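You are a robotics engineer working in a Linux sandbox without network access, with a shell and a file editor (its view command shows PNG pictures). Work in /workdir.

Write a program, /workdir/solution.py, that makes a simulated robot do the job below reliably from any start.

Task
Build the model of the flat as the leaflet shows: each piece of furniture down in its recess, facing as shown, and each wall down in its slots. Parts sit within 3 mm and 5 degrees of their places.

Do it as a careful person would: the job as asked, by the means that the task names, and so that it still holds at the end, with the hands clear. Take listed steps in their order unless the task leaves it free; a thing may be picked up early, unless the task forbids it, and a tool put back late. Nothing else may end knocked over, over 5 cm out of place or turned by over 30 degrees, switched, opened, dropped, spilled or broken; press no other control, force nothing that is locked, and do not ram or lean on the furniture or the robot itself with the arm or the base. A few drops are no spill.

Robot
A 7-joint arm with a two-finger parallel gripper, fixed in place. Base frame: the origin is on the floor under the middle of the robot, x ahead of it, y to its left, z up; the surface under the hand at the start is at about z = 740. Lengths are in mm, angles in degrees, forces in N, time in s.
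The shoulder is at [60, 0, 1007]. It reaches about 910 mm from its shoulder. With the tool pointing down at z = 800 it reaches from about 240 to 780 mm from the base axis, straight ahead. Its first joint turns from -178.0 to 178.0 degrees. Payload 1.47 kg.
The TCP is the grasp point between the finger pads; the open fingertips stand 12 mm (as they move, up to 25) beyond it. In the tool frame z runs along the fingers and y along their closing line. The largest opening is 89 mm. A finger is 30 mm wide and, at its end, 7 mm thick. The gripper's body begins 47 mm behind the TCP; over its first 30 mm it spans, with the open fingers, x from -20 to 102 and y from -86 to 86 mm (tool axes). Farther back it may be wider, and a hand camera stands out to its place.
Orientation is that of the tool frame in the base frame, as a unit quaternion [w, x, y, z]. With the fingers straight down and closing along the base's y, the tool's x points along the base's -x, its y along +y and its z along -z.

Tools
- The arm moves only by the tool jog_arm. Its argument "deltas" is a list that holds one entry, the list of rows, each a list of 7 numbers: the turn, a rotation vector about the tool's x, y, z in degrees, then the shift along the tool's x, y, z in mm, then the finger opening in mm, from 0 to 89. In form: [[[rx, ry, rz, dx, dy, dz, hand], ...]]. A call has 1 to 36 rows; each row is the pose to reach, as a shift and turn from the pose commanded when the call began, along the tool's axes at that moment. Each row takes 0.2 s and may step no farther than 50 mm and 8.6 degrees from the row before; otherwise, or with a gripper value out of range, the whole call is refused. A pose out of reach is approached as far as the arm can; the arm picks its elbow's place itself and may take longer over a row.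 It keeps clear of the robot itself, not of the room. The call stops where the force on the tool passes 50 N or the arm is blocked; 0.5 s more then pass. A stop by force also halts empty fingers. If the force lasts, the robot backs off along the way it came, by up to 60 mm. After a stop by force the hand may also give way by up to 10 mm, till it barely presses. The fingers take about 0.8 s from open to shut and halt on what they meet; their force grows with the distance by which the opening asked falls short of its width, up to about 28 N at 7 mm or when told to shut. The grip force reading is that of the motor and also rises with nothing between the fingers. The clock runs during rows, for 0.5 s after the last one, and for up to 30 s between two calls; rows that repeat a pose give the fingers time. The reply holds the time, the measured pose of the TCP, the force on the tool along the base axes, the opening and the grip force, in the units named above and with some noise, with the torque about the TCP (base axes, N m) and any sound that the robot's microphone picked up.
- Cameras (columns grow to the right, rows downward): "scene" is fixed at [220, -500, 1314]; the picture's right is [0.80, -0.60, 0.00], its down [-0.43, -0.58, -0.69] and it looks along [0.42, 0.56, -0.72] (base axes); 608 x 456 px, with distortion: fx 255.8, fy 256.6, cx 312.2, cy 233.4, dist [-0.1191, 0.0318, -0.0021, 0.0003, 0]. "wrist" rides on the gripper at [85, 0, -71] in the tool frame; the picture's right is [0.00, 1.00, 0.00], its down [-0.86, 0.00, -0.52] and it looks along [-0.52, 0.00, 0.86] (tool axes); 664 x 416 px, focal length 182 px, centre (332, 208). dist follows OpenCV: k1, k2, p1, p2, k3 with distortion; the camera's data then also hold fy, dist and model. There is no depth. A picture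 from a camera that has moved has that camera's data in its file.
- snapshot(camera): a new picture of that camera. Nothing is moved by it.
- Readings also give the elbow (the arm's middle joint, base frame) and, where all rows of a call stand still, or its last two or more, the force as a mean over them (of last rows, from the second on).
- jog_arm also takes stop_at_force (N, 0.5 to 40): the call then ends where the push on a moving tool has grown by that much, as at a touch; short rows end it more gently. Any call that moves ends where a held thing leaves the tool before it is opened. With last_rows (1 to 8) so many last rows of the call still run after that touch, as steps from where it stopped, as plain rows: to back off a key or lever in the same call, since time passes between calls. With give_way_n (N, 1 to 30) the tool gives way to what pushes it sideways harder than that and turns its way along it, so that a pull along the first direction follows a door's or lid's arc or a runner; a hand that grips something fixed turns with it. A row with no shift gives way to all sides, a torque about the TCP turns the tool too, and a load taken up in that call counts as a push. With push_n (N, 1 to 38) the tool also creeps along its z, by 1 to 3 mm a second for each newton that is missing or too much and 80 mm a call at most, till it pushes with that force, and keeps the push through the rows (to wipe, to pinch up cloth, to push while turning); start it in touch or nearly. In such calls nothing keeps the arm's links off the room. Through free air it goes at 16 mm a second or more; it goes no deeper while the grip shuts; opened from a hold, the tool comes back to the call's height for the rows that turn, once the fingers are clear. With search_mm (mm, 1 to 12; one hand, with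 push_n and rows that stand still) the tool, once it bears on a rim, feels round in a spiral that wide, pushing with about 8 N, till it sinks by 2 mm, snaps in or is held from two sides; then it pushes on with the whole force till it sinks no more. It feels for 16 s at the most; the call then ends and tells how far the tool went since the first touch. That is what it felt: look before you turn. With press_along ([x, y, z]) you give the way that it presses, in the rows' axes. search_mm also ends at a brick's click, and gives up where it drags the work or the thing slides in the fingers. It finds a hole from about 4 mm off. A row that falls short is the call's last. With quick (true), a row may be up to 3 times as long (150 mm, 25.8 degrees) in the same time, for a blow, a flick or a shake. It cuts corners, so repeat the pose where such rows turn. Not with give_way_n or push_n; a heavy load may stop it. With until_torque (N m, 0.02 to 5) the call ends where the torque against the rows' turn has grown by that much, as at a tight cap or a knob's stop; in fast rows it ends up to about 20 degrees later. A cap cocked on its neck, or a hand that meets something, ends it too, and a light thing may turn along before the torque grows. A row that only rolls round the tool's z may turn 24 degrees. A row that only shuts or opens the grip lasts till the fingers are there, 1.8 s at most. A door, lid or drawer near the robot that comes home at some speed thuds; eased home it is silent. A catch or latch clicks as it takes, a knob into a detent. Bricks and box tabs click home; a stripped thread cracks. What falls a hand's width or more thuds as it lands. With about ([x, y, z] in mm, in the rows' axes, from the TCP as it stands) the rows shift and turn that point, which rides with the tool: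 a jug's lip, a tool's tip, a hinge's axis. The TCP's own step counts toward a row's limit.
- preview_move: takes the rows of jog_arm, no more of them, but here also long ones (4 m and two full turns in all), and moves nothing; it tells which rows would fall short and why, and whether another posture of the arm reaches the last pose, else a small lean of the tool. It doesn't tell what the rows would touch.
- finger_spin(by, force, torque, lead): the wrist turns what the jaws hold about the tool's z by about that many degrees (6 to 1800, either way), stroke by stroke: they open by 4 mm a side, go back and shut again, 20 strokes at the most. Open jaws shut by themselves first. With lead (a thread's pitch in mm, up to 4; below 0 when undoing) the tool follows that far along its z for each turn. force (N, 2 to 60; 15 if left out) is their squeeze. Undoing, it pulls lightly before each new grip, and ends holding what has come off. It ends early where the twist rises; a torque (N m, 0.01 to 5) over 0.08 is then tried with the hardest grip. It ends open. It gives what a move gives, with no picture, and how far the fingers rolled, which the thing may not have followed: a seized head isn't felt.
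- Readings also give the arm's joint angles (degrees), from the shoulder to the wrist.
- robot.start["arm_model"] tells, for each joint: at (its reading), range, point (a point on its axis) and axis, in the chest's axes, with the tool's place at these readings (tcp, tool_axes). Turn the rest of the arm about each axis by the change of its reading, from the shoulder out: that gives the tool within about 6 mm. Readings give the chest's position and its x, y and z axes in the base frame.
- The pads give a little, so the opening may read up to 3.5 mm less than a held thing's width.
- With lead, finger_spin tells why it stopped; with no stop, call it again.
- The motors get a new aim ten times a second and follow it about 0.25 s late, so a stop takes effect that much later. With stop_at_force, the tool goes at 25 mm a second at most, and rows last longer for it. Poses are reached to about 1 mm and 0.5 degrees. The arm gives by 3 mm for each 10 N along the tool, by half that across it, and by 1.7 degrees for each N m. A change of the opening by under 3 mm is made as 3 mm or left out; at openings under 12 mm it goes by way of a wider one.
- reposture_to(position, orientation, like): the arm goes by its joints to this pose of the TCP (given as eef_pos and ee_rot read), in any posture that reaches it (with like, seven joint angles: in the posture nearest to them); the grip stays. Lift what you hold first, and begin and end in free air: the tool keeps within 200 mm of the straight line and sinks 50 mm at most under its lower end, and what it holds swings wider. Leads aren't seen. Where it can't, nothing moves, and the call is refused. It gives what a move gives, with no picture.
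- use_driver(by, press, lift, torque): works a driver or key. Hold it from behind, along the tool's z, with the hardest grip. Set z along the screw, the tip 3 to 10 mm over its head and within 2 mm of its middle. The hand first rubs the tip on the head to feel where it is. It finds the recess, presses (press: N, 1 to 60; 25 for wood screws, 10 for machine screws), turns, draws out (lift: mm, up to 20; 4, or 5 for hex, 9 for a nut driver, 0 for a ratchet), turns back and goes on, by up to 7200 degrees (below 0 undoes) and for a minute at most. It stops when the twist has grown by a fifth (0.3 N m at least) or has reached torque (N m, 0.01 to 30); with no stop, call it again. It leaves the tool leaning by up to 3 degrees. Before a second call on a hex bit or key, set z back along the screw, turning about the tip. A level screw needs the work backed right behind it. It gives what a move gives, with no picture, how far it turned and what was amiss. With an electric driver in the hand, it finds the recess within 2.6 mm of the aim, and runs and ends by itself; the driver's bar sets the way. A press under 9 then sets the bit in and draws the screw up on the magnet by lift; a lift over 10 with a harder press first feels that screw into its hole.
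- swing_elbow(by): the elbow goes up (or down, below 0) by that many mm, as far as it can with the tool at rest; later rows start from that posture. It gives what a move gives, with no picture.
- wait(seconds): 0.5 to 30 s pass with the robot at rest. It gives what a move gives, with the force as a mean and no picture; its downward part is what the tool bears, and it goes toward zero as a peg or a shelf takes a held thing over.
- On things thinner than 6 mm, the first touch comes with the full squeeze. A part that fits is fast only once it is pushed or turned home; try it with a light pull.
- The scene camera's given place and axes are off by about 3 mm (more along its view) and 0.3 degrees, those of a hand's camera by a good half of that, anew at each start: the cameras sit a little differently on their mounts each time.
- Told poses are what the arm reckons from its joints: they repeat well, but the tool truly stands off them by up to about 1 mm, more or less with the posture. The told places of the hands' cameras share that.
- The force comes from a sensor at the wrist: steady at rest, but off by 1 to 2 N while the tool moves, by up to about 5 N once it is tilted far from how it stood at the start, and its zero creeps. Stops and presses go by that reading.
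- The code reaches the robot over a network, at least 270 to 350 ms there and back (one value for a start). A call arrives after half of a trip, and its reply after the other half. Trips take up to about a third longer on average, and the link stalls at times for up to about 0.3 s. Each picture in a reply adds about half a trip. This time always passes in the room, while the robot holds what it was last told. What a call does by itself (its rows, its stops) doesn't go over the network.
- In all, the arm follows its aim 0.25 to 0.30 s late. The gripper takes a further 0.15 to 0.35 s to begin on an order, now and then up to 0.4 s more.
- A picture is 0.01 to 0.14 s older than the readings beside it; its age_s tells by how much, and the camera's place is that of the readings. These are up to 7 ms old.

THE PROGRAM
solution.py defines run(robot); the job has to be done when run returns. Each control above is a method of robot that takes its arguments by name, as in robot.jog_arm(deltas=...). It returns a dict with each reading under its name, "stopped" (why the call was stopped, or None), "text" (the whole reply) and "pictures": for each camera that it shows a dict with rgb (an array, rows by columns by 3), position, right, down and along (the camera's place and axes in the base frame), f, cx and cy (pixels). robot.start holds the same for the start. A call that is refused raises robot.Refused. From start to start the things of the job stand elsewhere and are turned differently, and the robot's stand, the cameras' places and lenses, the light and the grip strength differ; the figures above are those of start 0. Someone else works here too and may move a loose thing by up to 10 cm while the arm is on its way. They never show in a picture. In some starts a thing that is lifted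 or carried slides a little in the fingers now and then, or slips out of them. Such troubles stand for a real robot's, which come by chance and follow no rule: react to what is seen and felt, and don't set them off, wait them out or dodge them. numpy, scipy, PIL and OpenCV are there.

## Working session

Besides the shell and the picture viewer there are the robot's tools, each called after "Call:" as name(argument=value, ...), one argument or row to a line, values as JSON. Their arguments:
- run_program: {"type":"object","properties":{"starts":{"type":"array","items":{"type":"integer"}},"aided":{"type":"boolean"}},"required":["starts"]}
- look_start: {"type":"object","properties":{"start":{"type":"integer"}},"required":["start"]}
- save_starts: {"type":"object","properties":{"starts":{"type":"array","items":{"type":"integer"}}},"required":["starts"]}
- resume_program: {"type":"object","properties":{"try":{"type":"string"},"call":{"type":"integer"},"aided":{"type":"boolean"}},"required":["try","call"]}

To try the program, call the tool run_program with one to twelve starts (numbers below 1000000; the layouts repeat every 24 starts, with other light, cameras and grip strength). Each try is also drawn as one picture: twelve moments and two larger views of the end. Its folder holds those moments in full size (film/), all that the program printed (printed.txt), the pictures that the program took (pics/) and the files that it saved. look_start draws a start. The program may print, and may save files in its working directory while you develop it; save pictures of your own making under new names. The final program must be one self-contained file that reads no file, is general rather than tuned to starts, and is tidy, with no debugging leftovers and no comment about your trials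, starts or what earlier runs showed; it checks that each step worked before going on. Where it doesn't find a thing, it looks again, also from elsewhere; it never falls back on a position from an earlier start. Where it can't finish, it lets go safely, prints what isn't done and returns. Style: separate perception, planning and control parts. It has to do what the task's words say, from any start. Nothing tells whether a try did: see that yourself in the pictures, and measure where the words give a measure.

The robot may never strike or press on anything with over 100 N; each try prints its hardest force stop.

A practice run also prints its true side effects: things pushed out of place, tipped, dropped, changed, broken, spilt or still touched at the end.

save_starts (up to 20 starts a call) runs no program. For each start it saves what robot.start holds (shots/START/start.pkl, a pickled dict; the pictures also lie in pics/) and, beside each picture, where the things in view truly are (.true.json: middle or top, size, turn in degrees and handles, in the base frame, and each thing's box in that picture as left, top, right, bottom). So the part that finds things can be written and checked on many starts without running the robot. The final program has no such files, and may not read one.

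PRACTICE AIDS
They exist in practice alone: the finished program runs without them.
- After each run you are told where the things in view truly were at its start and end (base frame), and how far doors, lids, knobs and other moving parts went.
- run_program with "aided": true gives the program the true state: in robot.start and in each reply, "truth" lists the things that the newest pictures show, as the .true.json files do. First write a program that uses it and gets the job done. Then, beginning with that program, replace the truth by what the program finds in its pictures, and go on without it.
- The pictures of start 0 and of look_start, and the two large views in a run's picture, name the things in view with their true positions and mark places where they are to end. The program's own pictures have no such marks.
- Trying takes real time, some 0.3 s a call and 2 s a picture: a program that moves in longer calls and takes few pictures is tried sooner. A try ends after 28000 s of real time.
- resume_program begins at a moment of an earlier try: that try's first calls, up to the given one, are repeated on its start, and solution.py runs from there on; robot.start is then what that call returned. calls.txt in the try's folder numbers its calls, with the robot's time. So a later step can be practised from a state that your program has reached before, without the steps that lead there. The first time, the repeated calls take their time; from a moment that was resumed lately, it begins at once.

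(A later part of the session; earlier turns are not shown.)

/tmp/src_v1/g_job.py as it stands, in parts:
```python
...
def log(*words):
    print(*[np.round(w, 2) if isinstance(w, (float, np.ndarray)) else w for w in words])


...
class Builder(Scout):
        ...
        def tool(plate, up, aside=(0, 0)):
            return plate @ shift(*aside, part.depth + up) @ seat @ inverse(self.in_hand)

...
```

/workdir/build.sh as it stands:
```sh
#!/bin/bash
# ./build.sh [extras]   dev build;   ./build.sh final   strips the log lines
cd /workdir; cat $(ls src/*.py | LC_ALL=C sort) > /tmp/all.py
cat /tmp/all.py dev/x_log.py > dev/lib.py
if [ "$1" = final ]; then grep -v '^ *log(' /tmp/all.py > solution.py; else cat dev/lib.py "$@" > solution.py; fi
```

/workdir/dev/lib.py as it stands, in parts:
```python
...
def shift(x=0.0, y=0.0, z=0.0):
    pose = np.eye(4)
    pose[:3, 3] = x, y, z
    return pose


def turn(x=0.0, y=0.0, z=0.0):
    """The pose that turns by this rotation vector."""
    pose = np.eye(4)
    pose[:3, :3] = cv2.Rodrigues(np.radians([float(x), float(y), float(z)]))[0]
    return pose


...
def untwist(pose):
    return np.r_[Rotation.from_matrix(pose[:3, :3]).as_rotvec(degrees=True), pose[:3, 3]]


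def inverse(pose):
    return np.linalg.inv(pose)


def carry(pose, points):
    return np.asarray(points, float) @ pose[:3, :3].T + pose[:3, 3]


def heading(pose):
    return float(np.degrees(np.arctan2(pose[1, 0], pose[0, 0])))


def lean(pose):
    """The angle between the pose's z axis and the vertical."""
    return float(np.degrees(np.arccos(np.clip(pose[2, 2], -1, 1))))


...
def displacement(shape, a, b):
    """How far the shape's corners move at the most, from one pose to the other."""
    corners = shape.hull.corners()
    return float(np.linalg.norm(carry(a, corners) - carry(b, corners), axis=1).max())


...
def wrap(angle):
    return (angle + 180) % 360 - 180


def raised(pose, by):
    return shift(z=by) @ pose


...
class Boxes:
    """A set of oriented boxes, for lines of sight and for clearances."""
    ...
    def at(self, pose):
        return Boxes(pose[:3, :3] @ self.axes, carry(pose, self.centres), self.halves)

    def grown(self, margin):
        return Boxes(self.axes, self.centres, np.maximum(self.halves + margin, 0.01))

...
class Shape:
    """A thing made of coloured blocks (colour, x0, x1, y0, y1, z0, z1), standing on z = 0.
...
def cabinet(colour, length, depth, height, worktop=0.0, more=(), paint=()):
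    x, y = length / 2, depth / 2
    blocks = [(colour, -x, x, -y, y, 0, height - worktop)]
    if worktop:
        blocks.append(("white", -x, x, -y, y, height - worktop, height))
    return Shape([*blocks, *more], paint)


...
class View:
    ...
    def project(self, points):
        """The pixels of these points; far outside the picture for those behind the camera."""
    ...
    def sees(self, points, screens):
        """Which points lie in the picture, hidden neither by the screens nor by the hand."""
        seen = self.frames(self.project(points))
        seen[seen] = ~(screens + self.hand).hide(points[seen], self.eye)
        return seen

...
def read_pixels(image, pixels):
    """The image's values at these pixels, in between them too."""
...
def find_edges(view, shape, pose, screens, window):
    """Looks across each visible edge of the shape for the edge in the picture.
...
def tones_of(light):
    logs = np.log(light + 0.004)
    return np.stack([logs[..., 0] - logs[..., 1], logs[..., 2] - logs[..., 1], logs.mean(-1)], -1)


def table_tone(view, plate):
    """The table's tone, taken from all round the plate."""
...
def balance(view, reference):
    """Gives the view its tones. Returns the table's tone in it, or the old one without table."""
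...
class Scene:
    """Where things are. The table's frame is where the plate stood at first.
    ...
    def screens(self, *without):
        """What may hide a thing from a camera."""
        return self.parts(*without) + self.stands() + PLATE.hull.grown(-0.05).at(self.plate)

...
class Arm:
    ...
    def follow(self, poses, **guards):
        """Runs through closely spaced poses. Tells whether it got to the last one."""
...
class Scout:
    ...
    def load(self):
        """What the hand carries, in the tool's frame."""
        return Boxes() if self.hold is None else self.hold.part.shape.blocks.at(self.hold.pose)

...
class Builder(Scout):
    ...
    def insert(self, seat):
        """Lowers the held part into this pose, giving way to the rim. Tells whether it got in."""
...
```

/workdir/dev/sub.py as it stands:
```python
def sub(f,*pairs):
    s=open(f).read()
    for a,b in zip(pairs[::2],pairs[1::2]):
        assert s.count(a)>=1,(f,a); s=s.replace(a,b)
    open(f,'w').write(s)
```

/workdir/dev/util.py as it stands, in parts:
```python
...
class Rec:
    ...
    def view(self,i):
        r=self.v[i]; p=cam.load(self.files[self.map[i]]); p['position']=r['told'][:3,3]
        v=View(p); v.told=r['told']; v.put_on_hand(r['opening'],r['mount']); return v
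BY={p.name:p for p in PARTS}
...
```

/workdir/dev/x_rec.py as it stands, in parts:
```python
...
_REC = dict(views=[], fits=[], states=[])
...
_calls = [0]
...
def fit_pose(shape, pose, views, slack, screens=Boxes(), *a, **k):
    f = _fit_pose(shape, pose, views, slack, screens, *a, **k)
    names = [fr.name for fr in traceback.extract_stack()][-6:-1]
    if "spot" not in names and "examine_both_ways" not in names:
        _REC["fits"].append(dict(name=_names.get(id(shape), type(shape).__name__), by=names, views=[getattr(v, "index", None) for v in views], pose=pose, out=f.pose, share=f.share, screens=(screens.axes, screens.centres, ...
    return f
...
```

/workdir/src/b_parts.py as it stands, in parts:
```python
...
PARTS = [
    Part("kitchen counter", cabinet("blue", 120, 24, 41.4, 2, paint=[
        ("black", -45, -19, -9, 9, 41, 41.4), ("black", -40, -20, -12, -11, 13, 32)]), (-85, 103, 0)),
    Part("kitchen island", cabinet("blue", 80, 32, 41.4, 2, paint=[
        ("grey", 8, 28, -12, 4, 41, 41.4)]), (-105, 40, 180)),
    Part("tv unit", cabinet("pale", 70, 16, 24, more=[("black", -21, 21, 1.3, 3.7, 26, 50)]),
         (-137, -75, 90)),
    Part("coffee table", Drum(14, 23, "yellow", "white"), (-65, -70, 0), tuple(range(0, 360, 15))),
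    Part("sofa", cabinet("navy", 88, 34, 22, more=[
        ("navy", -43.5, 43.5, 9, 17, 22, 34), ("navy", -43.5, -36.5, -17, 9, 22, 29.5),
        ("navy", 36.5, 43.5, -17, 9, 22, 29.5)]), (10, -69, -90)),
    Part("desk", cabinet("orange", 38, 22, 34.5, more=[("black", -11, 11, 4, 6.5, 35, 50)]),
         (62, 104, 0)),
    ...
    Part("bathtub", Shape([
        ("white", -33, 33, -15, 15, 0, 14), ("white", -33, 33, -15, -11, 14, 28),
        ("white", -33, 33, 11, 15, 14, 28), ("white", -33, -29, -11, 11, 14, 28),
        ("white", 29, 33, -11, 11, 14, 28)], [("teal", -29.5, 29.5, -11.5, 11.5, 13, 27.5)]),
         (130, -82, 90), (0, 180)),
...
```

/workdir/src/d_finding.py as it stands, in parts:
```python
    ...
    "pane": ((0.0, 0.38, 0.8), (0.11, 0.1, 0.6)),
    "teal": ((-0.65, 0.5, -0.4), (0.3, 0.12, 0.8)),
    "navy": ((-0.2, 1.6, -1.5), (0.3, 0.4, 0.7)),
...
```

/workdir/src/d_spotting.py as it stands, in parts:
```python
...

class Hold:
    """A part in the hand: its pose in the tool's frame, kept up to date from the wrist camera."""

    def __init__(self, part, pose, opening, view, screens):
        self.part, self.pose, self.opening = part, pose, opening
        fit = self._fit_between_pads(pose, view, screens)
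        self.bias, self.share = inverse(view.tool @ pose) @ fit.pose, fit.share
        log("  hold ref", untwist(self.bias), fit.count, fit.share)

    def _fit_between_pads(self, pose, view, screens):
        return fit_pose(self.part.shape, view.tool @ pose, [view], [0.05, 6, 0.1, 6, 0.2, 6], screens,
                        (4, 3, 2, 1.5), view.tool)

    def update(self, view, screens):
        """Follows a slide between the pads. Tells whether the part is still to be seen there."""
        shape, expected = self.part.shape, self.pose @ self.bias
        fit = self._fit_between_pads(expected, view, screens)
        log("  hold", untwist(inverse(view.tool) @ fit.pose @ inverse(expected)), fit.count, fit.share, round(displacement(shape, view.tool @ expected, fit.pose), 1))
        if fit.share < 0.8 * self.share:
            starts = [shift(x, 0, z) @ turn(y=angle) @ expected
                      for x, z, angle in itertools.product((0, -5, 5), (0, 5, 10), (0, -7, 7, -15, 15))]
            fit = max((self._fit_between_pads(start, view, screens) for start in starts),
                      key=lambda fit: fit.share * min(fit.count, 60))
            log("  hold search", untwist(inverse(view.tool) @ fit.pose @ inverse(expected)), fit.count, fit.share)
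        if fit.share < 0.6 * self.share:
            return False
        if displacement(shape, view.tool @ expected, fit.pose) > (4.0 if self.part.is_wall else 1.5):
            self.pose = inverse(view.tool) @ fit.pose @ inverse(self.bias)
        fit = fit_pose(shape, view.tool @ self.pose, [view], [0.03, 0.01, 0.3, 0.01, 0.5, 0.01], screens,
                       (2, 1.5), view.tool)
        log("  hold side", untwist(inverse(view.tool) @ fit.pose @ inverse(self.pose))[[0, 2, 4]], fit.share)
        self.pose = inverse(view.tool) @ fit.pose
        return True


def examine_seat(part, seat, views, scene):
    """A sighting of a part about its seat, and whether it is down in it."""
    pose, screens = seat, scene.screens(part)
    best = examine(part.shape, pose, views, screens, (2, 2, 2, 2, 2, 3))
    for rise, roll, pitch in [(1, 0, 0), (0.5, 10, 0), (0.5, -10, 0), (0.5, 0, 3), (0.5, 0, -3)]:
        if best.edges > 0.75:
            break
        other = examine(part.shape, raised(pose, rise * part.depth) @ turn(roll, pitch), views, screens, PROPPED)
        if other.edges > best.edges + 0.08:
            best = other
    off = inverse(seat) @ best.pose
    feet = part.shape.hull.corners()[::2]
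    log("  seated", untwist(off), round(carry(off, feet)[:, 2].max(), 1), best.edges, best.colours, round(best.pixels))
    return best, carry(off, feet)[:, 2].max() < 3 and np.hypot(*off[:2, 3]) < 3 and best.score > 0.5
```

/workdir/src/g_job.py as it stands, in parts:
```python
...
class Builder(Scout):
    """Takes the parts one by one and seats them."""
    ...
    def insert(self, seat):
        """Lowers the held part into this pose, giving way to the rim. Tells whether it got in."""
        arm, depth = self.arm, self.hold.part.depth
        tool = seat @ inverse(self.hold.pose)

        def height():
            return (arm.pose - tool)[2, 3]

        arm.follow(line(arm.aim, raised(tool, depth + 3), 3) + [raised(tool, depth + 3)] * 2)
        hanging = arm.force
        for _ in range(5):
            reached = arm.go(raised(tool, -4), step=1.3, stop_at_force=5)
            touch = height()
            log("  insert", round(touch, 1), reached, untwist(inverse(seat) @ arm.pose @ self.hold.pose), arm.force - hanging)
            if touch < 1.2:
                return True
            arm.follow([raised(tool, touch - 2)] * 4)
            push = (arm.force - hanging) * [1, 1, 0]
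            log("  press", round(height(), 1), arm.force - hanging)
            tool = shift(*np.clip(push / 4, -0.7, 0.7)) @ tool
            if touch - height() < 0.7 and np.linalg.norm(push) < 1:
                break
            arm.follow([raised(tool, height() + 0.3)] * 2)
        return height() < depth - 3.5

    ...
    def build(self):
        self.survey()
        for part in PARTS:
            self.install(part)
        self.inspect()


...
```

```bash
cd /workdir; cat dev/x_log.py dev/x_rec.py dev/util.py dev/p.sh dev/sub.py dev/t25.py dev/t11.py; ls runs; df -h /workdir | tail -1
```

```text
_LOG = [None]
def log(*words):
    np.set_printoptions(precision=2, suppress=True, linewidth=200)
    if _LOG[0] is not None:
        print(*[np.round(w, 2) if isinstance(w, (float, np.ndarray)) else w for w in words], file=_LOG[0], flush=True)


# ---- development recorder
import pickle, sys as _sys, traceback, time as _time
_REC = dict(views=[], fits=[], states=[])
_fit_pose, _look, _run, _step = fit_pose, Arm.look, run, Builder.step
_names = {id(p.shape): p.name for p in PARTS}
_calls = [0]
class _P(pickle.Pickler):
    def persistent_id(self, o):
        return o.name if isinstance(o, Part) else None
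def _dump(b):
    import io
    f = io.BytesIO()
    _P(f).dump(dict(scene=b.scene.__dict__, tone=b.tone, faced=b.faced, fallen=b.fallen, mount=b.arm.mount, offsets=b.arm.offsets, aim=b.arm.aim, ask=b.arm.ask))
    return f.getvalue()
def _step2(self, part):
    if self.hold is None:
        _REC["states"].append((_calls[0], part.name, _dump(self))); log("  @call", _calls[0], "cpu", round(_time.process_time()), "wall", round(_time.time() - _T0))
    return _step(self, part)
def _look2(self, camera="wrist"):
    v = _look(self, camera)
    if camera == "wrist":
        v.index = len(_REC["views"]); _REC["views"].append(dict(told=v.told, opening=self.opening, mount=self.mount, focal=v.focal, centre=v.centre, call=_calls[0]))
        log("  view", v.index) if _VIEWLOG else None
    return v
_VIEWLOG = True
def fit_pose(shape, pose, views, slack, screens=Boxes(), *a, **k):
    f = _fit_pose(shape, pose, views, slack, screens, *a, **k)
    names = [fr.name for fr in traceback.extract_stack()][-6:-1]
    if "spot" not in names and "examine_both_ways" not in names:
        _REC["fits"].append(dict(name=_names.get(id(shape), type(shape).__name__), by=names, views=[getattr(v, "index", None) for v in views], pose=pose, out=f.pose, share=f.share, screens=(screens.axes, screens.centres, screens.halves)))
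    return f
Arm.look, Builder.step = _look2, _step2
class _Counting:
    def __init__(self, r): self._r = r
    def __getattr__(self, k):
        a = getattr(self._r, k)
        if k in ("start", "Refused"): return a
        def f(*x, **y):
            _calls[0] += 1
            return a(*x, **y)
        return f
def run(robot):
    global _T0
    _T0 = _time.time(); _LOG[0] = open("log.txt", "w")
    try:
        _run(_Counting(robot))
    except BaseException:
        log(traceback.format_exc()); raise
    finally:
        pickle.dump(_REC, open("rec.pkl", "wb"))
import sys; sys.path.insert(0,'/workdir/dev')
from lib import *
import cam, json, glob, pickle, time
from mont import mont
np.set_printoptions(precision=2,suppress=True,linewidth=220)
def wview(p,opening=89,off=0,mount=np.eye(4)):
    v=View(dict(p,position=p['position']-off)); v.put_on_hand(opening,mount); return v
def draw(view,items,screens=Boxes(),scale=2):
    im=cv2.resize(view.rgb[:,:,::-1].copy(),None,fx=scale,fy=scale,interpolation=cv2.INTER_CUBIC)
    for sh,po in items:
        P=carry(po,sh.edge_points); P=P[view.sees(P,screens+sh.blocks.grown(-.05).at(po))]
        for u in (view.project(P)+.5)*scale-.5: cv2.circle(im,(int(round(u[0]*16)),int(round(u[1]*16))),12,(0,0,255),-1,cv2.LINE_AA,4)
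    return im
def face(view,pose,o,ex,ey,xr,yr,res,grid=True):
    xs=np.arange(xr[0],xr[1],res); ys=np.arange(yr[1],yr[0],-res)
    X=carry(pose,np.array(o)+xs[None,:,None]*np.array(ex)+ys[:,None,None]*np.array(ey))
    uv=view.project(X).astype('f4'); im=cv2.remap(view.rgb[:,:,::-1].copy(),uv[...,0],uv[...,1],cv2.INTER_CUBIC)
    if grid:
        for x in range(int(np.ceil(xr[0]/10))*10,int(xr[1])+1,10):
            for y in range(int(np.ceil(yr[0]/10))*10,int(yr[1])+1,10):
                cv2.drawMarker(im,(int(round((x-xr[0])/res)),int(round((yr[1]-y)/res))),(0,0,255) if x or y else (255,0,255),0,5)
    return im
def truth0(s):
    T={}
    for c in ['scene','wrist']:
        for t in json.load(open(f'/workdir/shots/{s%24}/pics/000_{c}.true.json'))['things']: T[t['name'][6:]]=shift(*t['centre'][:2],t['foot_top_z'][0])@turn(z=t['yaw'])
    return T
import re,os
def load_survey(run):
    f=f'/workdir/runs/{run}/survey.pkl'
    if os.path.exists(f): return pickle.load(open(f,'rb'))
    txt=open(f'/workdir/runs/{run}/printed.txt').read().strip().split('\n')
    off=np.array(json.loads(txt[-1]))
    V=[wview(p,89,off) for p in cam.wrists(run)]
    sc=View(cam.load(f'/workdir/runs/{run}/pics/000_scene.png'))
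    _,P0=find_plate(sc,766)
    P0=fit_pose(PLATE,P0,V[3:6],[.01,.01,3,8,8,.01],windows=(8,6,4,2)).pose
    vs=[];ss=[]
    for v in V:
        ft=fit_pose(PLATE,P0,[v],[1,1,1,5,5,5],windows=(5,3,2,1.5))
        if ft.count>300 and ft.share>.8: vs.append(v);ss.append(inverse(v.pose)@ft.pose)
    M,P=calibrate_mount(vs,ss,766)
    res=np.array([untwist(inverse(P)@v.told@M@s) for v,s in zip(vs,ss)])
    M2,P2=calibrate_mount(vs,ss,None)
    print(run,len(vs),untwist(M),untwist(P)[2:5],'rms',res.std(0),'free z',round(P2[2,3],2))
    for v in V: v.pose=v.told@M
    pickle.dump((V,sc,P),open(f,'wb')); return V,sc,P
RUNS=sorted(os.path.basename(d) for d in glob.glob('/workdir/runs/013_*'))
def layout(run): return int(run.split('start')[1])%24
class Rec:
    def __init__(self,run):
        self.run=run; d=pickle.load(open(f'/workdir/runs/{run}/rec.pkl','rb')); self.v=d['views']; self.fits=d['fits']; self.d=d
        self.files=sorted(glob.glob(f'/workdir/runs/{run}/pics/*wrist.png'),key=lambda f:int(os.path.basename(f).split('_')[0]))
        self.map={}
        pos=np.array([json.load(open(f[:-4]+'.json'))['position'] for f in self.files])
        j=0
        for i,v in enumerate(self.v):
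            dist=np.linalg.norm(pos[j:]-v['told'][:3,3],axis=1); ok=np.nonzero(dist<1.6)[0]
            k=j+ok[0]
            while k+1<len(pos) and np.linalg.norm(pos[k+1]-pos[k])<0.3 and False: k+=1
            self.map[i]=k; j=k+1
    def view(self,i):
        r=self.v[i]; p=cam.load(self.files[self.map[i]]); p['position']=r['told'][:3,3]
        v=View(p); v.told=r['told']; v.put_on_hand(r['opening'],r['mount']); return v
BY={p.name:p for p in PARTS}
def crop(view,items,centre,half=60,scale=4,screens=Boxes(),dots=True):
    u=view.project(np.array([centre]))[0]; x0,y0=(u-half).astype(int)
    M=np.float32([[scale,0,(-x0+.5)*scale-.5],[0,scale,(-y0+.5)*scale-.5]])
    im=cv2.warpAffine(view.rgb[:,:,::-1].copy(),M,(2*half*scale,)*2,flags=cv2.INTER_CUBIC)
    for (sh,po),col in zip(items,[(0,0,255),(0,255,0),(255,0,255)]):
        P=carry(po,sh.edge_points); P=P[view.sees(P,screens+sum((s.blocks.grown(-.05).at(p) for s,p in items),Boxes()))]
        for q in (view.project(P)-[x0,y0]+.5)*scale-.5: cv2.circle(im,(int(round(q[0]*16)),int(round(q[1]*16))),16,col,-1,cv2.LINE_AA,4)
    return im
def events(R):
    """per part: list of fits in order"""
    E=[];cur=None
    for f in R.fits:
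        by=f['by']
        if f['name'] in BY and ('pick' in by or 'seat' in by):
            if cur is None or cur['name']!=f['name'] or ('sight' in by and cur['grip'] is not None): cur=dict(name=f['name'],sight=[],grip=None,hold=[],plate=[],seated=None); E.append(cur)
            if 'sight' in by: cur['sight'].append(f)
            elif by[-1]=='pick': cur['grip']=f
            elif by[-1]=='check_hold': cur['hold'].append(f)
            elif by[-1]=='seat': cur['seated']=f
        elif f['name']=='Assembly': cur['plate'].append(f)
    return [e for e in E if e['grip'] is not None]
#!/bin/bash
sed -E 's/np.float(64|32)//g; s/ +/ /g; s/-0\. /0 /g; s/-0\.\]/0]/g; s/([ []) ?0\. /\10 /g; s/\[ /[/g; s/ \]/]/g; s/([^0-9])0\.([0-9])/\1.\2/g' /workdir/runs/$1/log.txt | grep -v "stop: stopped in row .*the force on the tool changed" | cut -c1-${2:-170}
def sub(f,*pairs):
    s=open(f).read()
    for a,b in zip(pairs[::2],pairs[1::2]):
        assert s.count(a)>=1,(f,a); s=s.replace(a,b)
    open(f,'w').write(s)
from util import *
R=Rec('019_start0'); ims=[]
for name in ['tv unit','sofa','bathtub','desk']:
    p=BY[name]; fs=[f for f in R.fits if f['name']==name]
    sel=[[f for f in fs if 'sight' in f['by']][1], [f for f in fs if 'gripped_pose' in f['by']][-1], [f for f in fs if 'check_seat' in f['by']][0]]
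    for f in sel:
        v=R.view(f['views'][-1]); c=carry(f['out'],p.shape.hull.centres[0]); d=np.linalg.norm(c-v.eye)
        half=int(min(100,182*52/d)); im=crop(v,[(p.shape,f['out'])],c,half,4); ims.append(cv2.resize(im,(440,440),interpolation=cv2.INTER_AREA))
mont([ims[i] for i in (0,3,6,9,1,4,7,10,2,5,8,11)],'/tmp/m.png',4)
from util import *
PL=json.load(open('dev/plates.json'))
def scene_of(s):
    x,y,yaw=PL[str(s)]; P=shift(x+1,y+1,767.3)@turn(z=yaw); sc=Scene(P,P); T=truth0(s)
    T['balcony wall']=between(T['entrance wall'],T['back wall'],.5)
    sc.loose={p:T[p.name] for p in PARTS}; sc.leaflet=sc.plate@shift(-40,265,-27.3)
    return sc
def play(sc,p,out,verbose=False):
    for k in range(6):
        m=plan_next(p,sc,turns_left(p.shape,sc.loose[p])==0)
        if m is None: out.append(p.name+':NONE'); del sc.loose[p]; return
        tool=sc.loose[m.part]@m.approach
        if m.seat is None or m.cost>4 or verbose: out.append(f"{m.part.name[-12:]} {'aside' if m.seat is None else ''} c{m.cost:.1f} t{180-lean(tool):.0f}>{180-lean(m.goal@m.grip):.0f} sk{m.skew:.0f} w{m.width:.0f}/{m.opening:.0f}")
        if m.seat is not None: del sc.loose[p]; sc.seated[p]=m.seat; return
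        sc.loose[m.part]=m.goal
if __name__=='__main__':
  for s in map(int,sys.argv[1:]):
    sc=scene_of(s); out=[]; t0=time.time()
    for p in PARTS: play(sc,p,out)
    print(s,round(time.time()-t0),' | '.join(out),flush=True)
002_start1
004_start0
005_start0
006_start0
007_start0
008_start0
009_start0
010_start0
010_start1
010_start9
011_start9
012_start9
013_start25
013_start26
013_start31
013_start35
013_start41
013_start44
013_start45
013_start46
014_start0
015_start0
016_start0
017_start0
017_start1
017_start2
017_start3
018_start0
019_start0
019_start1
/dev/vda        252G  2.4G   79G   3% /
```

```bash
cd /workdir; python3 -c "
import json
d=json.load(open('shots/0/pics/000_scene.true.json'))
print(d.keys())
for t in d['things'][:18]: print(t)
" | cut -c1-330; dev/p.sh 019_start0 130 | sed -n '/^long inner wall/,$p' | head -150
```

```text
dict_keys(['time_s', 'things'])
{'name': 'model sofa', 'centre': [384.0, -235.0, 757.0], 'size': [88.0, 34.0, 34.0], 'yaw': 16.0, 'tilt': 0, 'foot_top_z': [740.0, 774.0], 'box': [284, 282, 317, 321]}
{'name': 'model coffee table', 'centre': [380.0, -438.0, 751.0], 'size': [28.0, 28.0, 23.0], 'yaw': 80.0, 'tilt': 0, 'foot_top_z': [740.0, 763.0], 'box': [349, 363, 364, 380]}
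{'name': 'model tv unit', 'centre': [509.0, -488.0, 765.0], 'size': [70.0, 16.0, 50.0], 'yaw': -95.0, 'tilt': 0, 'foot_top_z': [740.0, 790.0], 'box': [399, 334, 432, 370]}
{'name': 'model bed', 'centre': [377.0, -352.0, 760.0], 'size': [46.0, 80.0, 40.0], 'yaw': 98.0, 'tilt': 0, 'foot_top_z': [740.0, 780.0], 'box': [309, 320, 349, 362]}
{'name': 'model bathtub', 'centre': [337.0, -87.0, 754.0], 'size': [66.0, 30.0, 28.0], 'yaw': -92.0, 'tilt': 0, 'foot_top_z': [740.0, 768.0], 'box': [244, 257, 266, 285]}
{'name': 'model washstand', 'centre': [735.0, -418.0, 760.0], 'size': [34.0, 20.0, 40.0], 'yaw': -16.0, 'tilt': 0, 'foot_top_z': [740.0, 780.0], 'box': [437, 266, 458, 285]}
{'name': 'model desk', 'centre': [652.0, -309.0, 765.0], 'size': [38.0, 22.0, 50.0], 'yaw': -7.0, 'tilt': 0, 'foot_top_z': [740.0, 790.0], 'box': [387, 255, 405, 275]}
{'name': 'model kitchen island', 'centre': [557.0, -232.0, 761.0], 'size': [80.0, 32.0, 42.0], 'yaw': -33.0, 'tilt': 0, 'foot_top_z': [740.0, 782.0], 'box': [336, 254, 369, 274]}
{'name': 'model kitchen counter', 'centre': [550.0, -329.0, 761.0], 'size': [120.0, 24.0, 42.0], 'yaw': -161.0, 'tilt': 0, 'foot_top_z': [740.0, 782.0], 'box': [361, 267, 392, 315]}
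{'name': 'model larder', 'centre': [753.0, -214.0, 783.0], 'size': [70.0, 24.0, 86.0], 'yaw': -98.0, 'tilt': 0, 'foot_top_z': [740.0, 826.0], 'box': [383, 206, 411, 243]}
{'name': 'model wardrobe', 'centre': [720.0, -327.0, 781.0], 'size': [52.0, 24.0, 82.0], 'yaw': 29.0, 'tilt': 0, 'foot_top_z': [740.0, 822.0], 'box': [410, 235, 429, 270]}
{'name': 'model long inner wall', 'centre': [580.0, 299.0, 798.0], 'size': [238.0, 6.0, 100.0], 'yaw': 5.0, 'tilt': 0, 'foot_top_z': [748.0, 848.0], 'box': [231, 144, 287, 187]}
{'name': 'model short inner wall', 'centre': [583.0, 259.0, 798.0], 'size': [110.0, 6.0, 100.0], 'yaw': 5.0, 'tilt': 0, 'foot_top_z': [748.0, 848.0], 'box': [252, 153, 281, 183]}
{'name': 'model entrance wall', 'centre': [573.0, 378.0, 798.0], 'size': [238.0, 6.0, 100.0], 'yaw': 5.0, 'tilt': 0, 'foot_top_z': [748.0, 848.0], 'box': [220, 137, 275, 178]}
{'name': 'model side wall', 'centre': [577.0, 338.0, 798.0], 'size': [238.0, 6.0, 100.0], 'yaw': 5.0, 'tilt': 0, 'foot_top_z': [748.0, 848.0], 'box': [225, 141, 280, 183]}
{'name': 'model back wall', 'centre': [567.0, 458.0, 798.0], 'size': [312.0, 6.0, 100.0], 'yaw': 5.0, 'tilt': 0, 'foot_top_z': [748.0, 848.0], 'box': [203, 129, 271, 174]}
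long inner wall
 @call 365 cpu 56 wall 762
 move long inner wall seat 2.0
 view 93
 sight [0 0 -.2 -1.01 .26 -.01] .79 .97
 view 94
 sight [0 0. -.11 .3 .59 -.02] .76 .94
 grip 6.1 of 6.0 [.38 .07 -.43] tilt .16 [24. .01 104.61]
 view 95
 parallax z 748.9
 hold ref [0 1.29 -.01 -1.68 -.11 -1.94] 119 .99
 view 96
 hold [0 -2.07 .03 1.46 .22 5.78] 119 1.0 9.4
 hold side [0 .08 .01] .93
 plate [-.08 -.06 -.06 -.02 .05 .14] 370 .99
 view 97
 hold [0 1.42 -.05 -.38 0 2.96] 119 .97 6.9
 hold side [-.01 -.11 .13] .94
 plate [-.06 -.03 .01 -.29 .23 .16] 293 .97
 insert -4.3 True [-.21 -.02 -.16 .04 -.17 -4.87] [.1 .03 -.05]
 view 98
 seated [-.09 .02 -.03 -.16 -.2 .42] .5 .94 .87 2883
short inner wall
 @call 389 cpu 57 wall 814
 move short inner wall seat 1.5
 view 99
 sight [0 0. .48 -.81 -.23 -.01] .69 .86
 view 100
 sight [0 0 -.58 .08 .12 -.03] .6 .94
 grip 5.8 of 6.0 [.15 -.13 -.34] tilt .0 [-24. .01 104.6]
 view 101
 parallax z 748.87
 hold ref [0 1.03 .08 -2.11 .32 -2.22] 108 .71
 view 102
 hold [0 1.25 -.02 .25 -.07 -.53] 121 .74 3.4
 hold side [0 -.17 -.24] .72
 plate [.01 .04 .02 -.08 -.48 .21] 338 .93
 view 103
 hold [0 1.24 .04 .28 .23 -.77] 121 .81 3.6
 hold side [0 -.08 .05] .77
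 plate [.01 .1 -.05 .13 .16 .2] 194 .99
 insert .6 False [-.01 -.14 .03 .05 .17 .69] [.46 .34 1.09]
 view 104
 seated [-.31 -.05 -.08 -.67 -1.02 1.6] 1.7 .9 .87 1382
side wall
 @call 413 cpu 58 wall 867
 move side wall seat .9
 view 105
 sight [0 0 .32 -.01 -.78 -.03] .9 .98
 view 106
 sight [0 0 -.1 -.04 .04 -.03] .9 .98
 grip 6.1 of 6.0 [.03 -.22 -.1] tilt .11 [24. -.01 104.61]
 view 107
 parallax z 748.87
 hold ref [0 .8 .06 -.98 .08 -1.83] 81 1.0
 view 108
 hold [0 -.12 -.04 .02 -.04 -.19] 81 .99 .5
 hold side [0 -.09 -.1] .94
 plate [-.12 .17 .04 .22 -.05 .17] 272 .97
 view 109
 hold [0 -.2 0 .12 .08 .43] 81 .98 .8
 hold side [0 -.01 .01] .9
 plate [-.09 .1 .04 .11 .04 .23] 189 .99
 insert 11.3 False [-.1 .01 .18 .16 -.41 11.32] [-.14 .08 .02]
 press 9.6 [-.06 .07 .07]
 insert .9 False [-.1 .01 .18 .37 -.43 .92] [-.34 .18 2.82]
 view 110
 seated [-.36 .25 .1 .19 -.22 .3] .8 .86 .9 3332
entrance wall
 @call 440 cpu 59 wall 917
 move entrance wall seat 1.0
 view 111
 sight [0 0 .41 -1.22 .14 -.02] .63 .98
 view 112
 sight [0 0 -.31 .44 .31 -.05] .83 .97
 grip 6.1 of 6.0 [.6 -.28 -.28] tilt .11 [24. .01 104.61]
 view 113
 parallax z 748.87
 hold ref [0 1.75 .09 -2.54 .27 -.84] 119 .97
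 view 114
 hold [0 .09 .01 -.02 .05 .12] 119 .97 .4
 hold side [0 .07 -.21] .85
 plate [-.1 .12 -.03 -.01 .52 .31] 193 .98
 view 115
 hold [0 .35 .03 -.01 .16 1.06] 119 1.0 2.0
 hold side [0 -.03 .01] .93
 plate [-.05 .08 -.01 -.17 -.14 .49] 174 1.0
 insert .4 False [.15 -.1 .1 .62 .15 .39] [-.23 .12 .81]
 view 116
 seated [.53 .01 .18 .24 .41 -.6] -.5 .82 .96 2876
balcony wall
 @call 463 cpu 60 wall 955
 move balcony wall seat 1.6
 view 117
 sight [0 0 .23 -.26 .63 -.04] .95 .99
 view 118
 sight [0 0 .02 -.01 .23 -.03] .95 .98
 grip 6.1 of 6.0 [.4 -.29 -.19] tilt .23 [-60. .01 104.61]
 view 119
 parallax z 748.87
 hold ref [0 -.73 .05 .74 -.01 -1.96] 85 1.0
 view 120
 hold [0 -2.03 -.1 1.32 -.33 3.85] 85 1.0 7.6
 hold side [0 -.1 .05] .86
 plate [-.01 .06 0 -.09 -.35 -.03] 74 1.0
 view 121
 hold [0 -.36 -.01 .55 -.09 2.94] 85 .95 3.6
 hold side [0 -.06 .24] .93
 plate [-.04 -.03 0 .11 .22 -.13] 45 1.0
 insert 11.7 False [.13 -.33 .16 .68 .64 12.02] [0 .17 .89]
 press 11.5 [.08 -.27 2.97]
 view 122
 hold [0 .49 -.04 .02 -.22 4.1] 90 .97 5.9
 hold side [0 .32 .94] .2
 plate [-.04 0 .04 -.38 .09 -.13] 46 .91
 insert 20.2 False [-.21 -.69 -.23 -.79 -.19 14.18] [.92 -.68 -7.63]
 press 23.0 [1.07 -1.03 -9.23]
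 insert 20.3 False [.19 -.44 -.32 -.33 .74 14.03] [.92 -1.38 -7.53]
 press 20.0 [.81 -.94 -4.64]
 insert 20.0 False [-.13 -.45 -.23 -.23 .05 13.73] [.22 -1.08 -6.53]
 press 20.0 [.07 -.62 -4.66]
 view 123
 hold [0 4.13 -.06 8.79 -.31 9.2] 209 .11 146.3
 hold search [.01 -2.59 -.05 -.52 .19 8.7] 224 .12
TROUBLE the balcony wall doesn't sit well in the fingers
balcony wall
 view 124
 hold [.01 4.38 -.05 7.31 -.21 7.71] 195 .08 147.2
 hold search [.01 -2.53 -.05 16.95 -.86 9.03] 196 .1
 put down [.04 -.25 -.13 -.76 -.29 .58]
balcony wall
 @call 507 cpu 64 wall 1055
 move balcony wall seat 1.6
 view 125
 sight [0 0 .04 -1.36 -.58 -.04] .88 .97
 view 126
 sight [0 0 -.04 -.2 .01 -.03] .91 .97
 grip 6.1 of 6.0 [.06 -.4 -.02] tilt .16 [-60. .01 104.61]
 view 127
 parallax z 748.8
 hold ref [0 -1. .09 1.21 -.13 -1.11] 81 1.0
 view 128
 hold [0 -.49 -.09 .91 -.32 5.5] 90 1.0 6.4
 hold side [0 -.11 .04] .66
 plate [0 .05 .03 .12 -.2 -.02] 72 1.0
 view 129
 hold [0 1.95 .01 1.55 .05 -.96] 160 .19 32.0
 hold search [0 -14.25 0 5.51 -.03 6.17] 121 .46
TROUBLE the balcony wall doesn't sit well in the fingers
balcony wall
```

```bash
cd /workdir; ./build.sh dev/x_rec.py; cat > dev/t26.py <<'E'
from util import *
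from scipy.optimize import minimize
runs=[Rec(r) for r in ['019_start0','019_start1','018_start0']]
def groups(name):
    G=[]
    for R in runs:
        fs=[f for f in R.fits if f['name']==name and 'gripped_pose' in f['by'] and len(f['views'])==3]
        for f in fs: G.append(([R.view(i) for i in f['views']],f['out'],Boxes(*f['screens'])))
    return G
def cost(shape,G):
    tot=n=0
    for views,pose,scr in G:
        for vs in (views[:2],views[2:]):
            p=fit_pose(shape,pose,vs,(0.01,0.01,2,2,2,0.3),scr,(2,1.5)).pose
            for v in vs:
                pts,nor,pix,w=find_edges(v,shape,p,scr,3)
                if not len(w): continue
                m=((v.project(carry(p,pts))-pix)*nor).sum(1)
                tot+=(w*m*m/(m*m+.6**2)).sum(); n+=w.sum()
    return tot/n
def descend(make,x,G):
    x=np.array(x,float); best=cost(make(*x),G); print('start',x,round(best,3))
    for step in (1,.5,.25):
        for rep in range(2):
            for k in range(len(x)):
                for s in (step,-step):
                    y=x.copy(); y[k]+=s; c=cost(make(*y),G)
                    if c<best-.001: x,best=y,c; break
        print(step,x,round(best,3),flush=True)
M={'tv unit':(lambda a,y0,y1,z0,z1,h: cabinet("pale",70,16,h,more=[("black",-a,a,y0,y1,z0,z1)]),(22.5,2,4.4,26,50,24)),
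 'desk':(lambda a,y0,y1,z0,z1,h: cabinet("orange",38,22,h,more=[("black",-a,a,y0,y1,z0,z1)]),(11,4,6.5,35,50,34.5)),
 'bathtub':(lambda a,b,d,h: Shape([("white",-33,33,-15,15,0,d),("white",-33,33,-15,-b,d,h),("white",-33,33,b,15,d,h),("white",-33,-a,-b,b,d,h),("white",a,33,-b,b,d,h)],[("teal",-a-.5,a+.5,-b-.5,b+.5,d-1,h-.5)]),(29.5,12,14,28)),
 'sofa':(lambda s,a,b,c,d,e,f,g: cabinet("navy",88,34,s,more=[("navy",-a,a,b,g,s,c),("navy",-a,-d,-f,b,s,e),("navy",d,a,-f,b,s,e)]),(22,43.5,9,34,36.5,29.5,17,17))}
for n in sys.argv[1:]:
    G=groups(n); print(n,len(G)); descend(*M[n],G)
E
cd dev; (python3 t26.py 'tv unit' bathtub > /tmp/a.txt &  python3 t26.py desk sofa > /tmp/b.txt; wait); cat /tmp/a.txt /tmp/b.txt
```

```text
Traceback (most recent call last):
Traceback (most recent call last):
  File "/workdir/dev/t26.py", line 3, in <module>
    runs=[Rec(r) for r in ['019_start0','019_start1','018_start0']]
          ~~~^^^
  File "/workdir/dev/t26.py", line 3, in <module>
    runs=[Rec(r) for r in ['019_start0','019_start1','018_start0']]
          ~~~^^^
  File "/workdir/dev/util.py", line 52, in __init__
    self.run=run; d=pickle.load(open(f'/workdir/runs/{run}/rec.pkl','rb')); self.v=d['views']; self.fits=d['fits']; self.d=d
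                                ~~~~^^^^^^^^^^^^^^^^^^^^^^^^^^^^^^^^^^^^^
  File "/workdir/dev/util.py", line 52, in __init__
    self.run=run; d=pickle.load(open(f'/workdir/runs/{run}/rec.pkl','rb')); self.v=d['views']; self.fits=d['fits']; self.d=d
                                ~~~~^^^^^^^^^^^^^^^^^^^^^^^^^^^^^^^^^^^^^
FileNotFoundError: [Errno 2] No such file or directory: '/workdir/runs/018_start0/rec.pkl'
FileNotFoundError: [Errno 2] No such file or directory: '/workdir/runs/018_start0/rec.pkl'
```

```bash
cd /workdir/dev; sed -i "s/,'018_start0'//" t26.py; (python3 t26.py 'tv unit' bathtub > /tmp/a.txt &  python3 t26.py desk sofa > /tmp/b.txt; wait); cat /tmp/a.txt /tmp/b.txt
```

```text
tv unit 1
start [22.5  2.   4.4 26.  50.  24. ] 0.273
1 [22.5  2.   5.4 26.  50.  24. ] 0.222
0.5 [22.5  2.   4.9 26.5 50.5 23.5] 0.197
0.25 [22.5  2.   4.9 26.5 50.5 23.5] 0.197
bathtub 1
start [29.5 12.  14.  28. ] 0.374
1 [29.5 11.  16.  28. ] 0.276
0.5 [29.  11.  16.5 27.5] 0.256
0.25 [29.   11.25 16.75 27.5 ] 0.236
desk 1
start [11.   4.   6.5 35.  50.  34.5] 0.224
1 [12.   4.   6.5 34.  52.  34.5] 0.187
0.5 [12.5  4.   6.5 34.  52.  34.5] 0.182
0.25 [12.25  4.    6.75 34.   52.   34.75] 0.16
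sofa 1
start [22.  43.5  9.  34.  36.5 29.5 17.  17. ] 0.461
1 [23.  43.5  8.  33.  36.5 30.5 17.  17. ] 0.318
0.5 [23.5 44.   8.  33.  36.5 30.5 16.5 16.5] 0.277
0.25 [23.5  44.    7.75 33.5  36.5  30.5  16.75 16.5 ] 0.26
```

```bash
cd /workdir; cat > /tmp/e.py <<'E'
import sys; sys.path.insert(0,'/workdir/dev')
from sub import sub
sub('src/b_parts.py',
'("black", -21, 21, 1.3, 3.7, 26, 50)','("black", -22.5, 22.5, 2, 5, 26, 50)',
'''cabinet("navy", 88, 34, 22, more=[
        ("navy", -43.5, 43.5, 9, 17, 22, 34), ("navy", -43.5, -36.5, -17, 9, 22, 29.5),
        ("navy", 36.5, 43.5, -17, 9, 22, 29.5)])''','''cabinet("navy", 88, 34, 23, more=[
        ("navy", -44, 44, 8, 17, 23, 33.5), ("navy", -44, -36.5, -17, 8, 23, 30),
        ("navy", 36.5, 44, -17, 8, 23, 30)])''',
'("black", -11, 11, 4, 6.5, 35, 50)','("black", -12, 12, 4, 6.6, 35, 50.5)',
'''("white", -33, 33, -15, 15, 0, 14), ("white", -33, 33, -15, -11, 14, 28),
        ("white", -33, 33, 11, 15, 14, 28), ("white", -33, -29, -11, 11, 14, 28),
        ("white", 29, 33, -11, 11, 14, 28)], [("teal", -29.5, 29.5, -11.5, 11.5, 13, 27.5)]),''',
'''("white", -33, 33, -15, 15, 0, 16.5), ("white", -33, 33, -15, -11.3, 16.5, 28),
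        ("white", -33, 33, 11.3, 15, 16.5, 28), ("white", -33, -29, -11.3, 11.3, 16.5, 28),
        ("white", 29, 33, -11.3, 11.3, 16.5, 28)], [("teal", -29.5, 29.5, -11.8, 11.8, 15.5, 27.5)]),''')
E
python3 /tmp/e.py; ./build.sh dev/x_rec.py; cat > dev/t27.py <<'E'
from util import *
# tones of the bathtub's faces in all recorded views
def go(R,name,colour):
    p=BY[name]; tone=None
    for f in [f for f in R.fits if f['name']==name and len(f['views'])==1 and ('sight' in f['by'] or 'check_seat' in f['by'])]:
        v=R.view(f['views'][0]); t=tones_of(v.light)
        if tone is None:
            v0=R.view(1); pl=[g for g in R.fits if g['name']=='Plate'][0]['out']; tone=table_tone(v0,pl)
        balance(v,tone); sh=p.shape; po=f['out']; P=carry(po,sh.face_points); seen=v.sees(P,sh.blocks.grown(-.05).at(po))&(sh.face_colours==colour)
        for up in (True,False):
            m=seen&((sh.face_normals[:,2]>.5)==up)
            if m.sum()>3: T=read_pixels(v.tones,v.project(P[m])); print(R.run,f['views'],up,m.sum(),np.median(T,0),T.std(0))
go(Rec('019_start0'),'bathtub','teal')
go(Rec('019_start0'),'bathtub','white')
E
cd dev; python3 t27.py
```

```text
019_start0 [67] True 144 [-0.49  0.45 -0.19] [0.19 0.07 0.46]
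019_start0 [67] False 184 [0.08 0.31 0.72] [0.21 0.04 0.5 ]
019_start0 [68] True 136 [-0.61  0.47 -0.52] [0.14 0.02 0.58]
019_start0 [68] False 178 [-0.09  0.33 -0.32] [0.32 0.06 0.67]
019_start0 [72] True 136 [-0.72  0.44 -0.77] [0.21 0.03 0.74]
019_start0 [72] False 180 [0.01 0.3  0.31] [0.42 0.07 1.24]
019_start0 [67] True 60 [0.25 0.27 1.62] [0.04 0.02 0.03]
019_start0 [67] False 100 [0.33 0.22 1.5 ] [0.03 0.02 0.2 ]
019_start0 [68] True 60 [0.35 0.26 1.34] [0.02 0.01 0.16]
019_start0 [68] False 100 [0.34 0.23 1.45] [0.02 0.01 0.16]
019_start0 [72] True 60 [0.32 0.24 1.48] [0.05 0.01 0.22]
019_start0 [72] False 100 [ 0.49 -0.12 -1.61] [0.05 0.09 0.59]
```

```bash
cd /workdir; cat > /tmp/e.py <<'E'
import sys; sys.path.insert(0,'/workdir/dev')
from sub import sub
sub('src/b_parts.py','("teal", -29.5, 29.5, -11.8, 11.8, 15.5, 27.5)','("teal", -29, 29, -11.3, 11.3, 15.5, 16.5)')
sub('src/d_finding.py','"teal": ((-0.65, 0.5, -0.4), (0.3, 0.12, 0.8))','"teal": ((-0.6, 0.46, -0.4), (0.25, 0.1, 0.8))')
s=open('src/d_spotting.py').read()
a=s.index('class Hold:'); b=s.index('def examine_seat')
s=s[:a]+'''class Hold:
    """A part in the hand: its pose in the tool's frame, kept up to date from the wrist camera."""

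    def __init__(self, part, pose, opening, view, screens):
        self.part, self.pose, self.opening, self.slid = part, pose, opening, False
        fit = self._fit_between_pads(pose, view, screens)
        self.bias, self.share = inverse(view.tool @ pose) @ fit.pose, fit.share
        log("  hold ref", untwist(self.bias), fit.count, fit.share)

    def _fit_between_pads(self, pose, view, screens):
        return fit_pose(self.part.shape, view.tool @ pose, [view], [0.05, 6, 0.1, 6, 0.2, 6], screens,
                        (4, 3, 2, 1.5), view.tool)

    def _tally(self, pose, view, screens):
        """How many of the part's edge points the view bears out, less those that it doesn't."""
        weights = find_edges(view, self.part.shape, pose, screens, 1)[3]
        return 2 * (weights > 0.15).sum() - len(weights)

    def update(self, view, screens):
        """Follows a slide between the pads. Tells whether the part is still to be seen there."""
        shape, expected = self.part.shape, self.pose @ self.bias
        fit = self._fit_between_pads(expected, view, screens)
        log("  hold", untwist(inverse(view.tool) @ fit.pose @ inverse(expected))[[1, 3, 5]], fit.count, fit.share, round(displacement(shape, view.tool @ expected, fit.pose), 1), "tally", self._tally(view.tool @ expected, view, screens), self._tally(fit.pose, view, screens))
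        if fit.share < 0.8 * self.share:
            starts = [shift(x, 0, z) @ turn(y=angle) @ expected
                      for x, z, angle in itertools.product((0, -5, 5), (0, 5, 10), (0, -7, 7, -15, 15))]
            fit = max((self._fit_between_pads(start, view, screens) for start in starts),
                      key=lambda fit: fit.share * min(fit.count, 60))
            log("  hold search", untwist(inverse(view.tool) @ fit.pose @ inverse(expected))[[1, 3, 5]], fit.count, fit.share)
        if fit.share < 0.6 * self.share:
            return False
        if self._tally(fit.pose, view, screens) > self._tally(view.tool @ expected, view, screens) + 8 + 0.1 * fit.count:
            self.pose, self.slid = inverse(view.tool) @ fit.pose @ inverse(self.bias), True
            log("  SLID")
        fit = fit_pose(shape, view.tool @ self.pose, [view], [0.03, 0.01, 0.3, 0.01, 0.5, 0.01], screens,
                       (2, 1.5), view.tool)
        log("  hold side", untwist(inverse(view.tool) @ fit.pose @ inverse(self.pose))[[0, 2, 4]], fit.share)
        self.pose = inverse(view.tool) @ fit.pose
        return True


'''+s[b:]
open('src/d_spotting.py','w').write(s)
sub('src/g_job.py','''        hanging = arm.force
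        for _ in range(5):
            reached = arm.go(raised(tool, -4), step=1.3, stop_at_force=5)
''','''        hanging, give = arm.force, np.zeros(3)
        for _ in range(5):
            reached = arm.go(shift(*give) @ raised(tool, -4), step=1.3, stop_at_force=5)
''','''            arm.follow([raised(tool, touch - 2)] * 4)
''','''            arm.follow([shift(*give) @ raised(tool, touch - 2)] * 4)
''','''            tool = shift(*np.clip(push / 4, -0.7, 0.7)) @ tool
            if touch - height() < 0.7 and np.linalg.norm(push) < 1:
                break
            arm.follow([raised(tool, height() + 0.3)] * 2)
''','''            if touch - height() < 0.7 and (np.linalg.norm(push) < 1 or height() < depth - 3.5):
                break
            give = np.clip(give + np.clip(push / 4, -0.7, 0.7), -1.5, 1.5)
            arm.follow([shift(*give) @ raised(tool, height() + 0.3)] * 2)
''')
sub('dev/x_rec.py','''            _calls[0] += 1
            return a(*x, **y)
''','''            _calls[0] += 1
            r = a(*x, **y)
            if k == "snapshot": _TRUTH[0] = r.get("truth")
            return r
''','''_VIEWLOG = True
''','''_VIEWLOG = True
_TRUTH, _B = [None], [None]
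_update, _hinit, _binit = Hold.update, Hold.__init__, Builder.__init__
def _say_truth(h, view):
    T = _TRUTH[0]
    if not T: return
    T = T["things"] if isinstance(T, dict) else T
    t = [t for t in T if t["name"][6:] == h.part.name]
    if not t: return log("  TRUTH none")
    t = t[0]; P = view.tool @ h.pose; c = carry(P, h.part.shape.hull.centres[0])
    log("  TRUTH-est in tool axes", (np.array(t["centre"]) - c) @ view.tool[:3, :3], "yaw", round(wrap(t["yaw"] - heading(P)), 1), "tilt", t["tilt"], "est", round(lean(P), 1), "h", t["foot_top_z"][1] - t["foot_top_z"][0])
def _update2(self, view, screens):
    _REC.setdefault("holds", []).append((self.part.name, view.index, self.pose.copy(), self.bias.copy(), (screens.axes, screens.centres, screens.halves)))
    r = _update(self, view, screens); _say_truth(self, view); return r
def _hinit2(self, part, pose, opening, view, screens):
    _REC.setdefault("holds", []).append((part.name, view.index, pose.copy(), None, (screens.axes, screens.centres, screens.halves)))
    _hinit(self, part, pose, opening, view, screens); _say_truth(self, view)
Hold.update, Hold.__init__ = _update2, _hinit2
_survey = Builder.survey
def _survey2(self):
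    blob = globals().get("_RESUME")
    if blob is None: return _survey(self)
    import io, base64
    class U(pickle.Unpickler):
        def persistent_load(s, n): return [p for p in PARTS if p.name == n][0]
    d = U(io.BytesIO(base64.b64decode(blob))).load()
    self.scene = Scene(d["scene"]["table"], d["scene"]["plate"]); self.scene.__dict__.update(d["scene"])
    self.tone, self.faced, self.fallen = d["tone"], d["faced"], d["fallen"]
    self.arm.mount, self.arm.offsets, self.arm.aim, self.arm.ask = d["mount"], d["offsets"], d["aim"], d["ask"]
    _calls[0] = _RESUME_CALL
Builder.survey = _survey2
''')
E
python3 /tmp/e.py; cat > dev/resume.sh <<'E'
#!/bin/bash
# dev/resume.sh RUN CALL : dev build that begins from the state recorded at that call
cd /workdir; python3 - "$1" "$2" > /tmp/res.py <<'P'
import sys,pickle,base64
d=pickle.load(open(f'/workdir/runs/{sys.argv[1]}/rec.pkl','rb'))
s=[s for s in d['states'] if s[0]==int(sys.argv[2])][0]
print(f'_RESUME_CALL = {s[0]}\n_RESUME = "{base64.b64encode(s[2]).decode()}"')
P
./build.sh dev/x_rec.py /tmp/res.py "${@:3}"
E
chmod +x dev/resume.sh; ./build.sh dev/x_rec.py; python3 -c "import solution"; head -5 runs/019_start0/calls.txt; sed -n 363,367p runs/019_start0/calls.txt | cut -c1-150
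```

```text
1 0.2 s snapshot
2 4.6 s reposture_to
3 5.6 s jog_arm
4 5.9 s snapshot
5 8.2 s reposture_to
363 640.6 s jog_arm
364 642.4 s jog_arm
365 642.7 s snapshot
366 645.6 s reposture_to
367 646.7 s jog_arm
```

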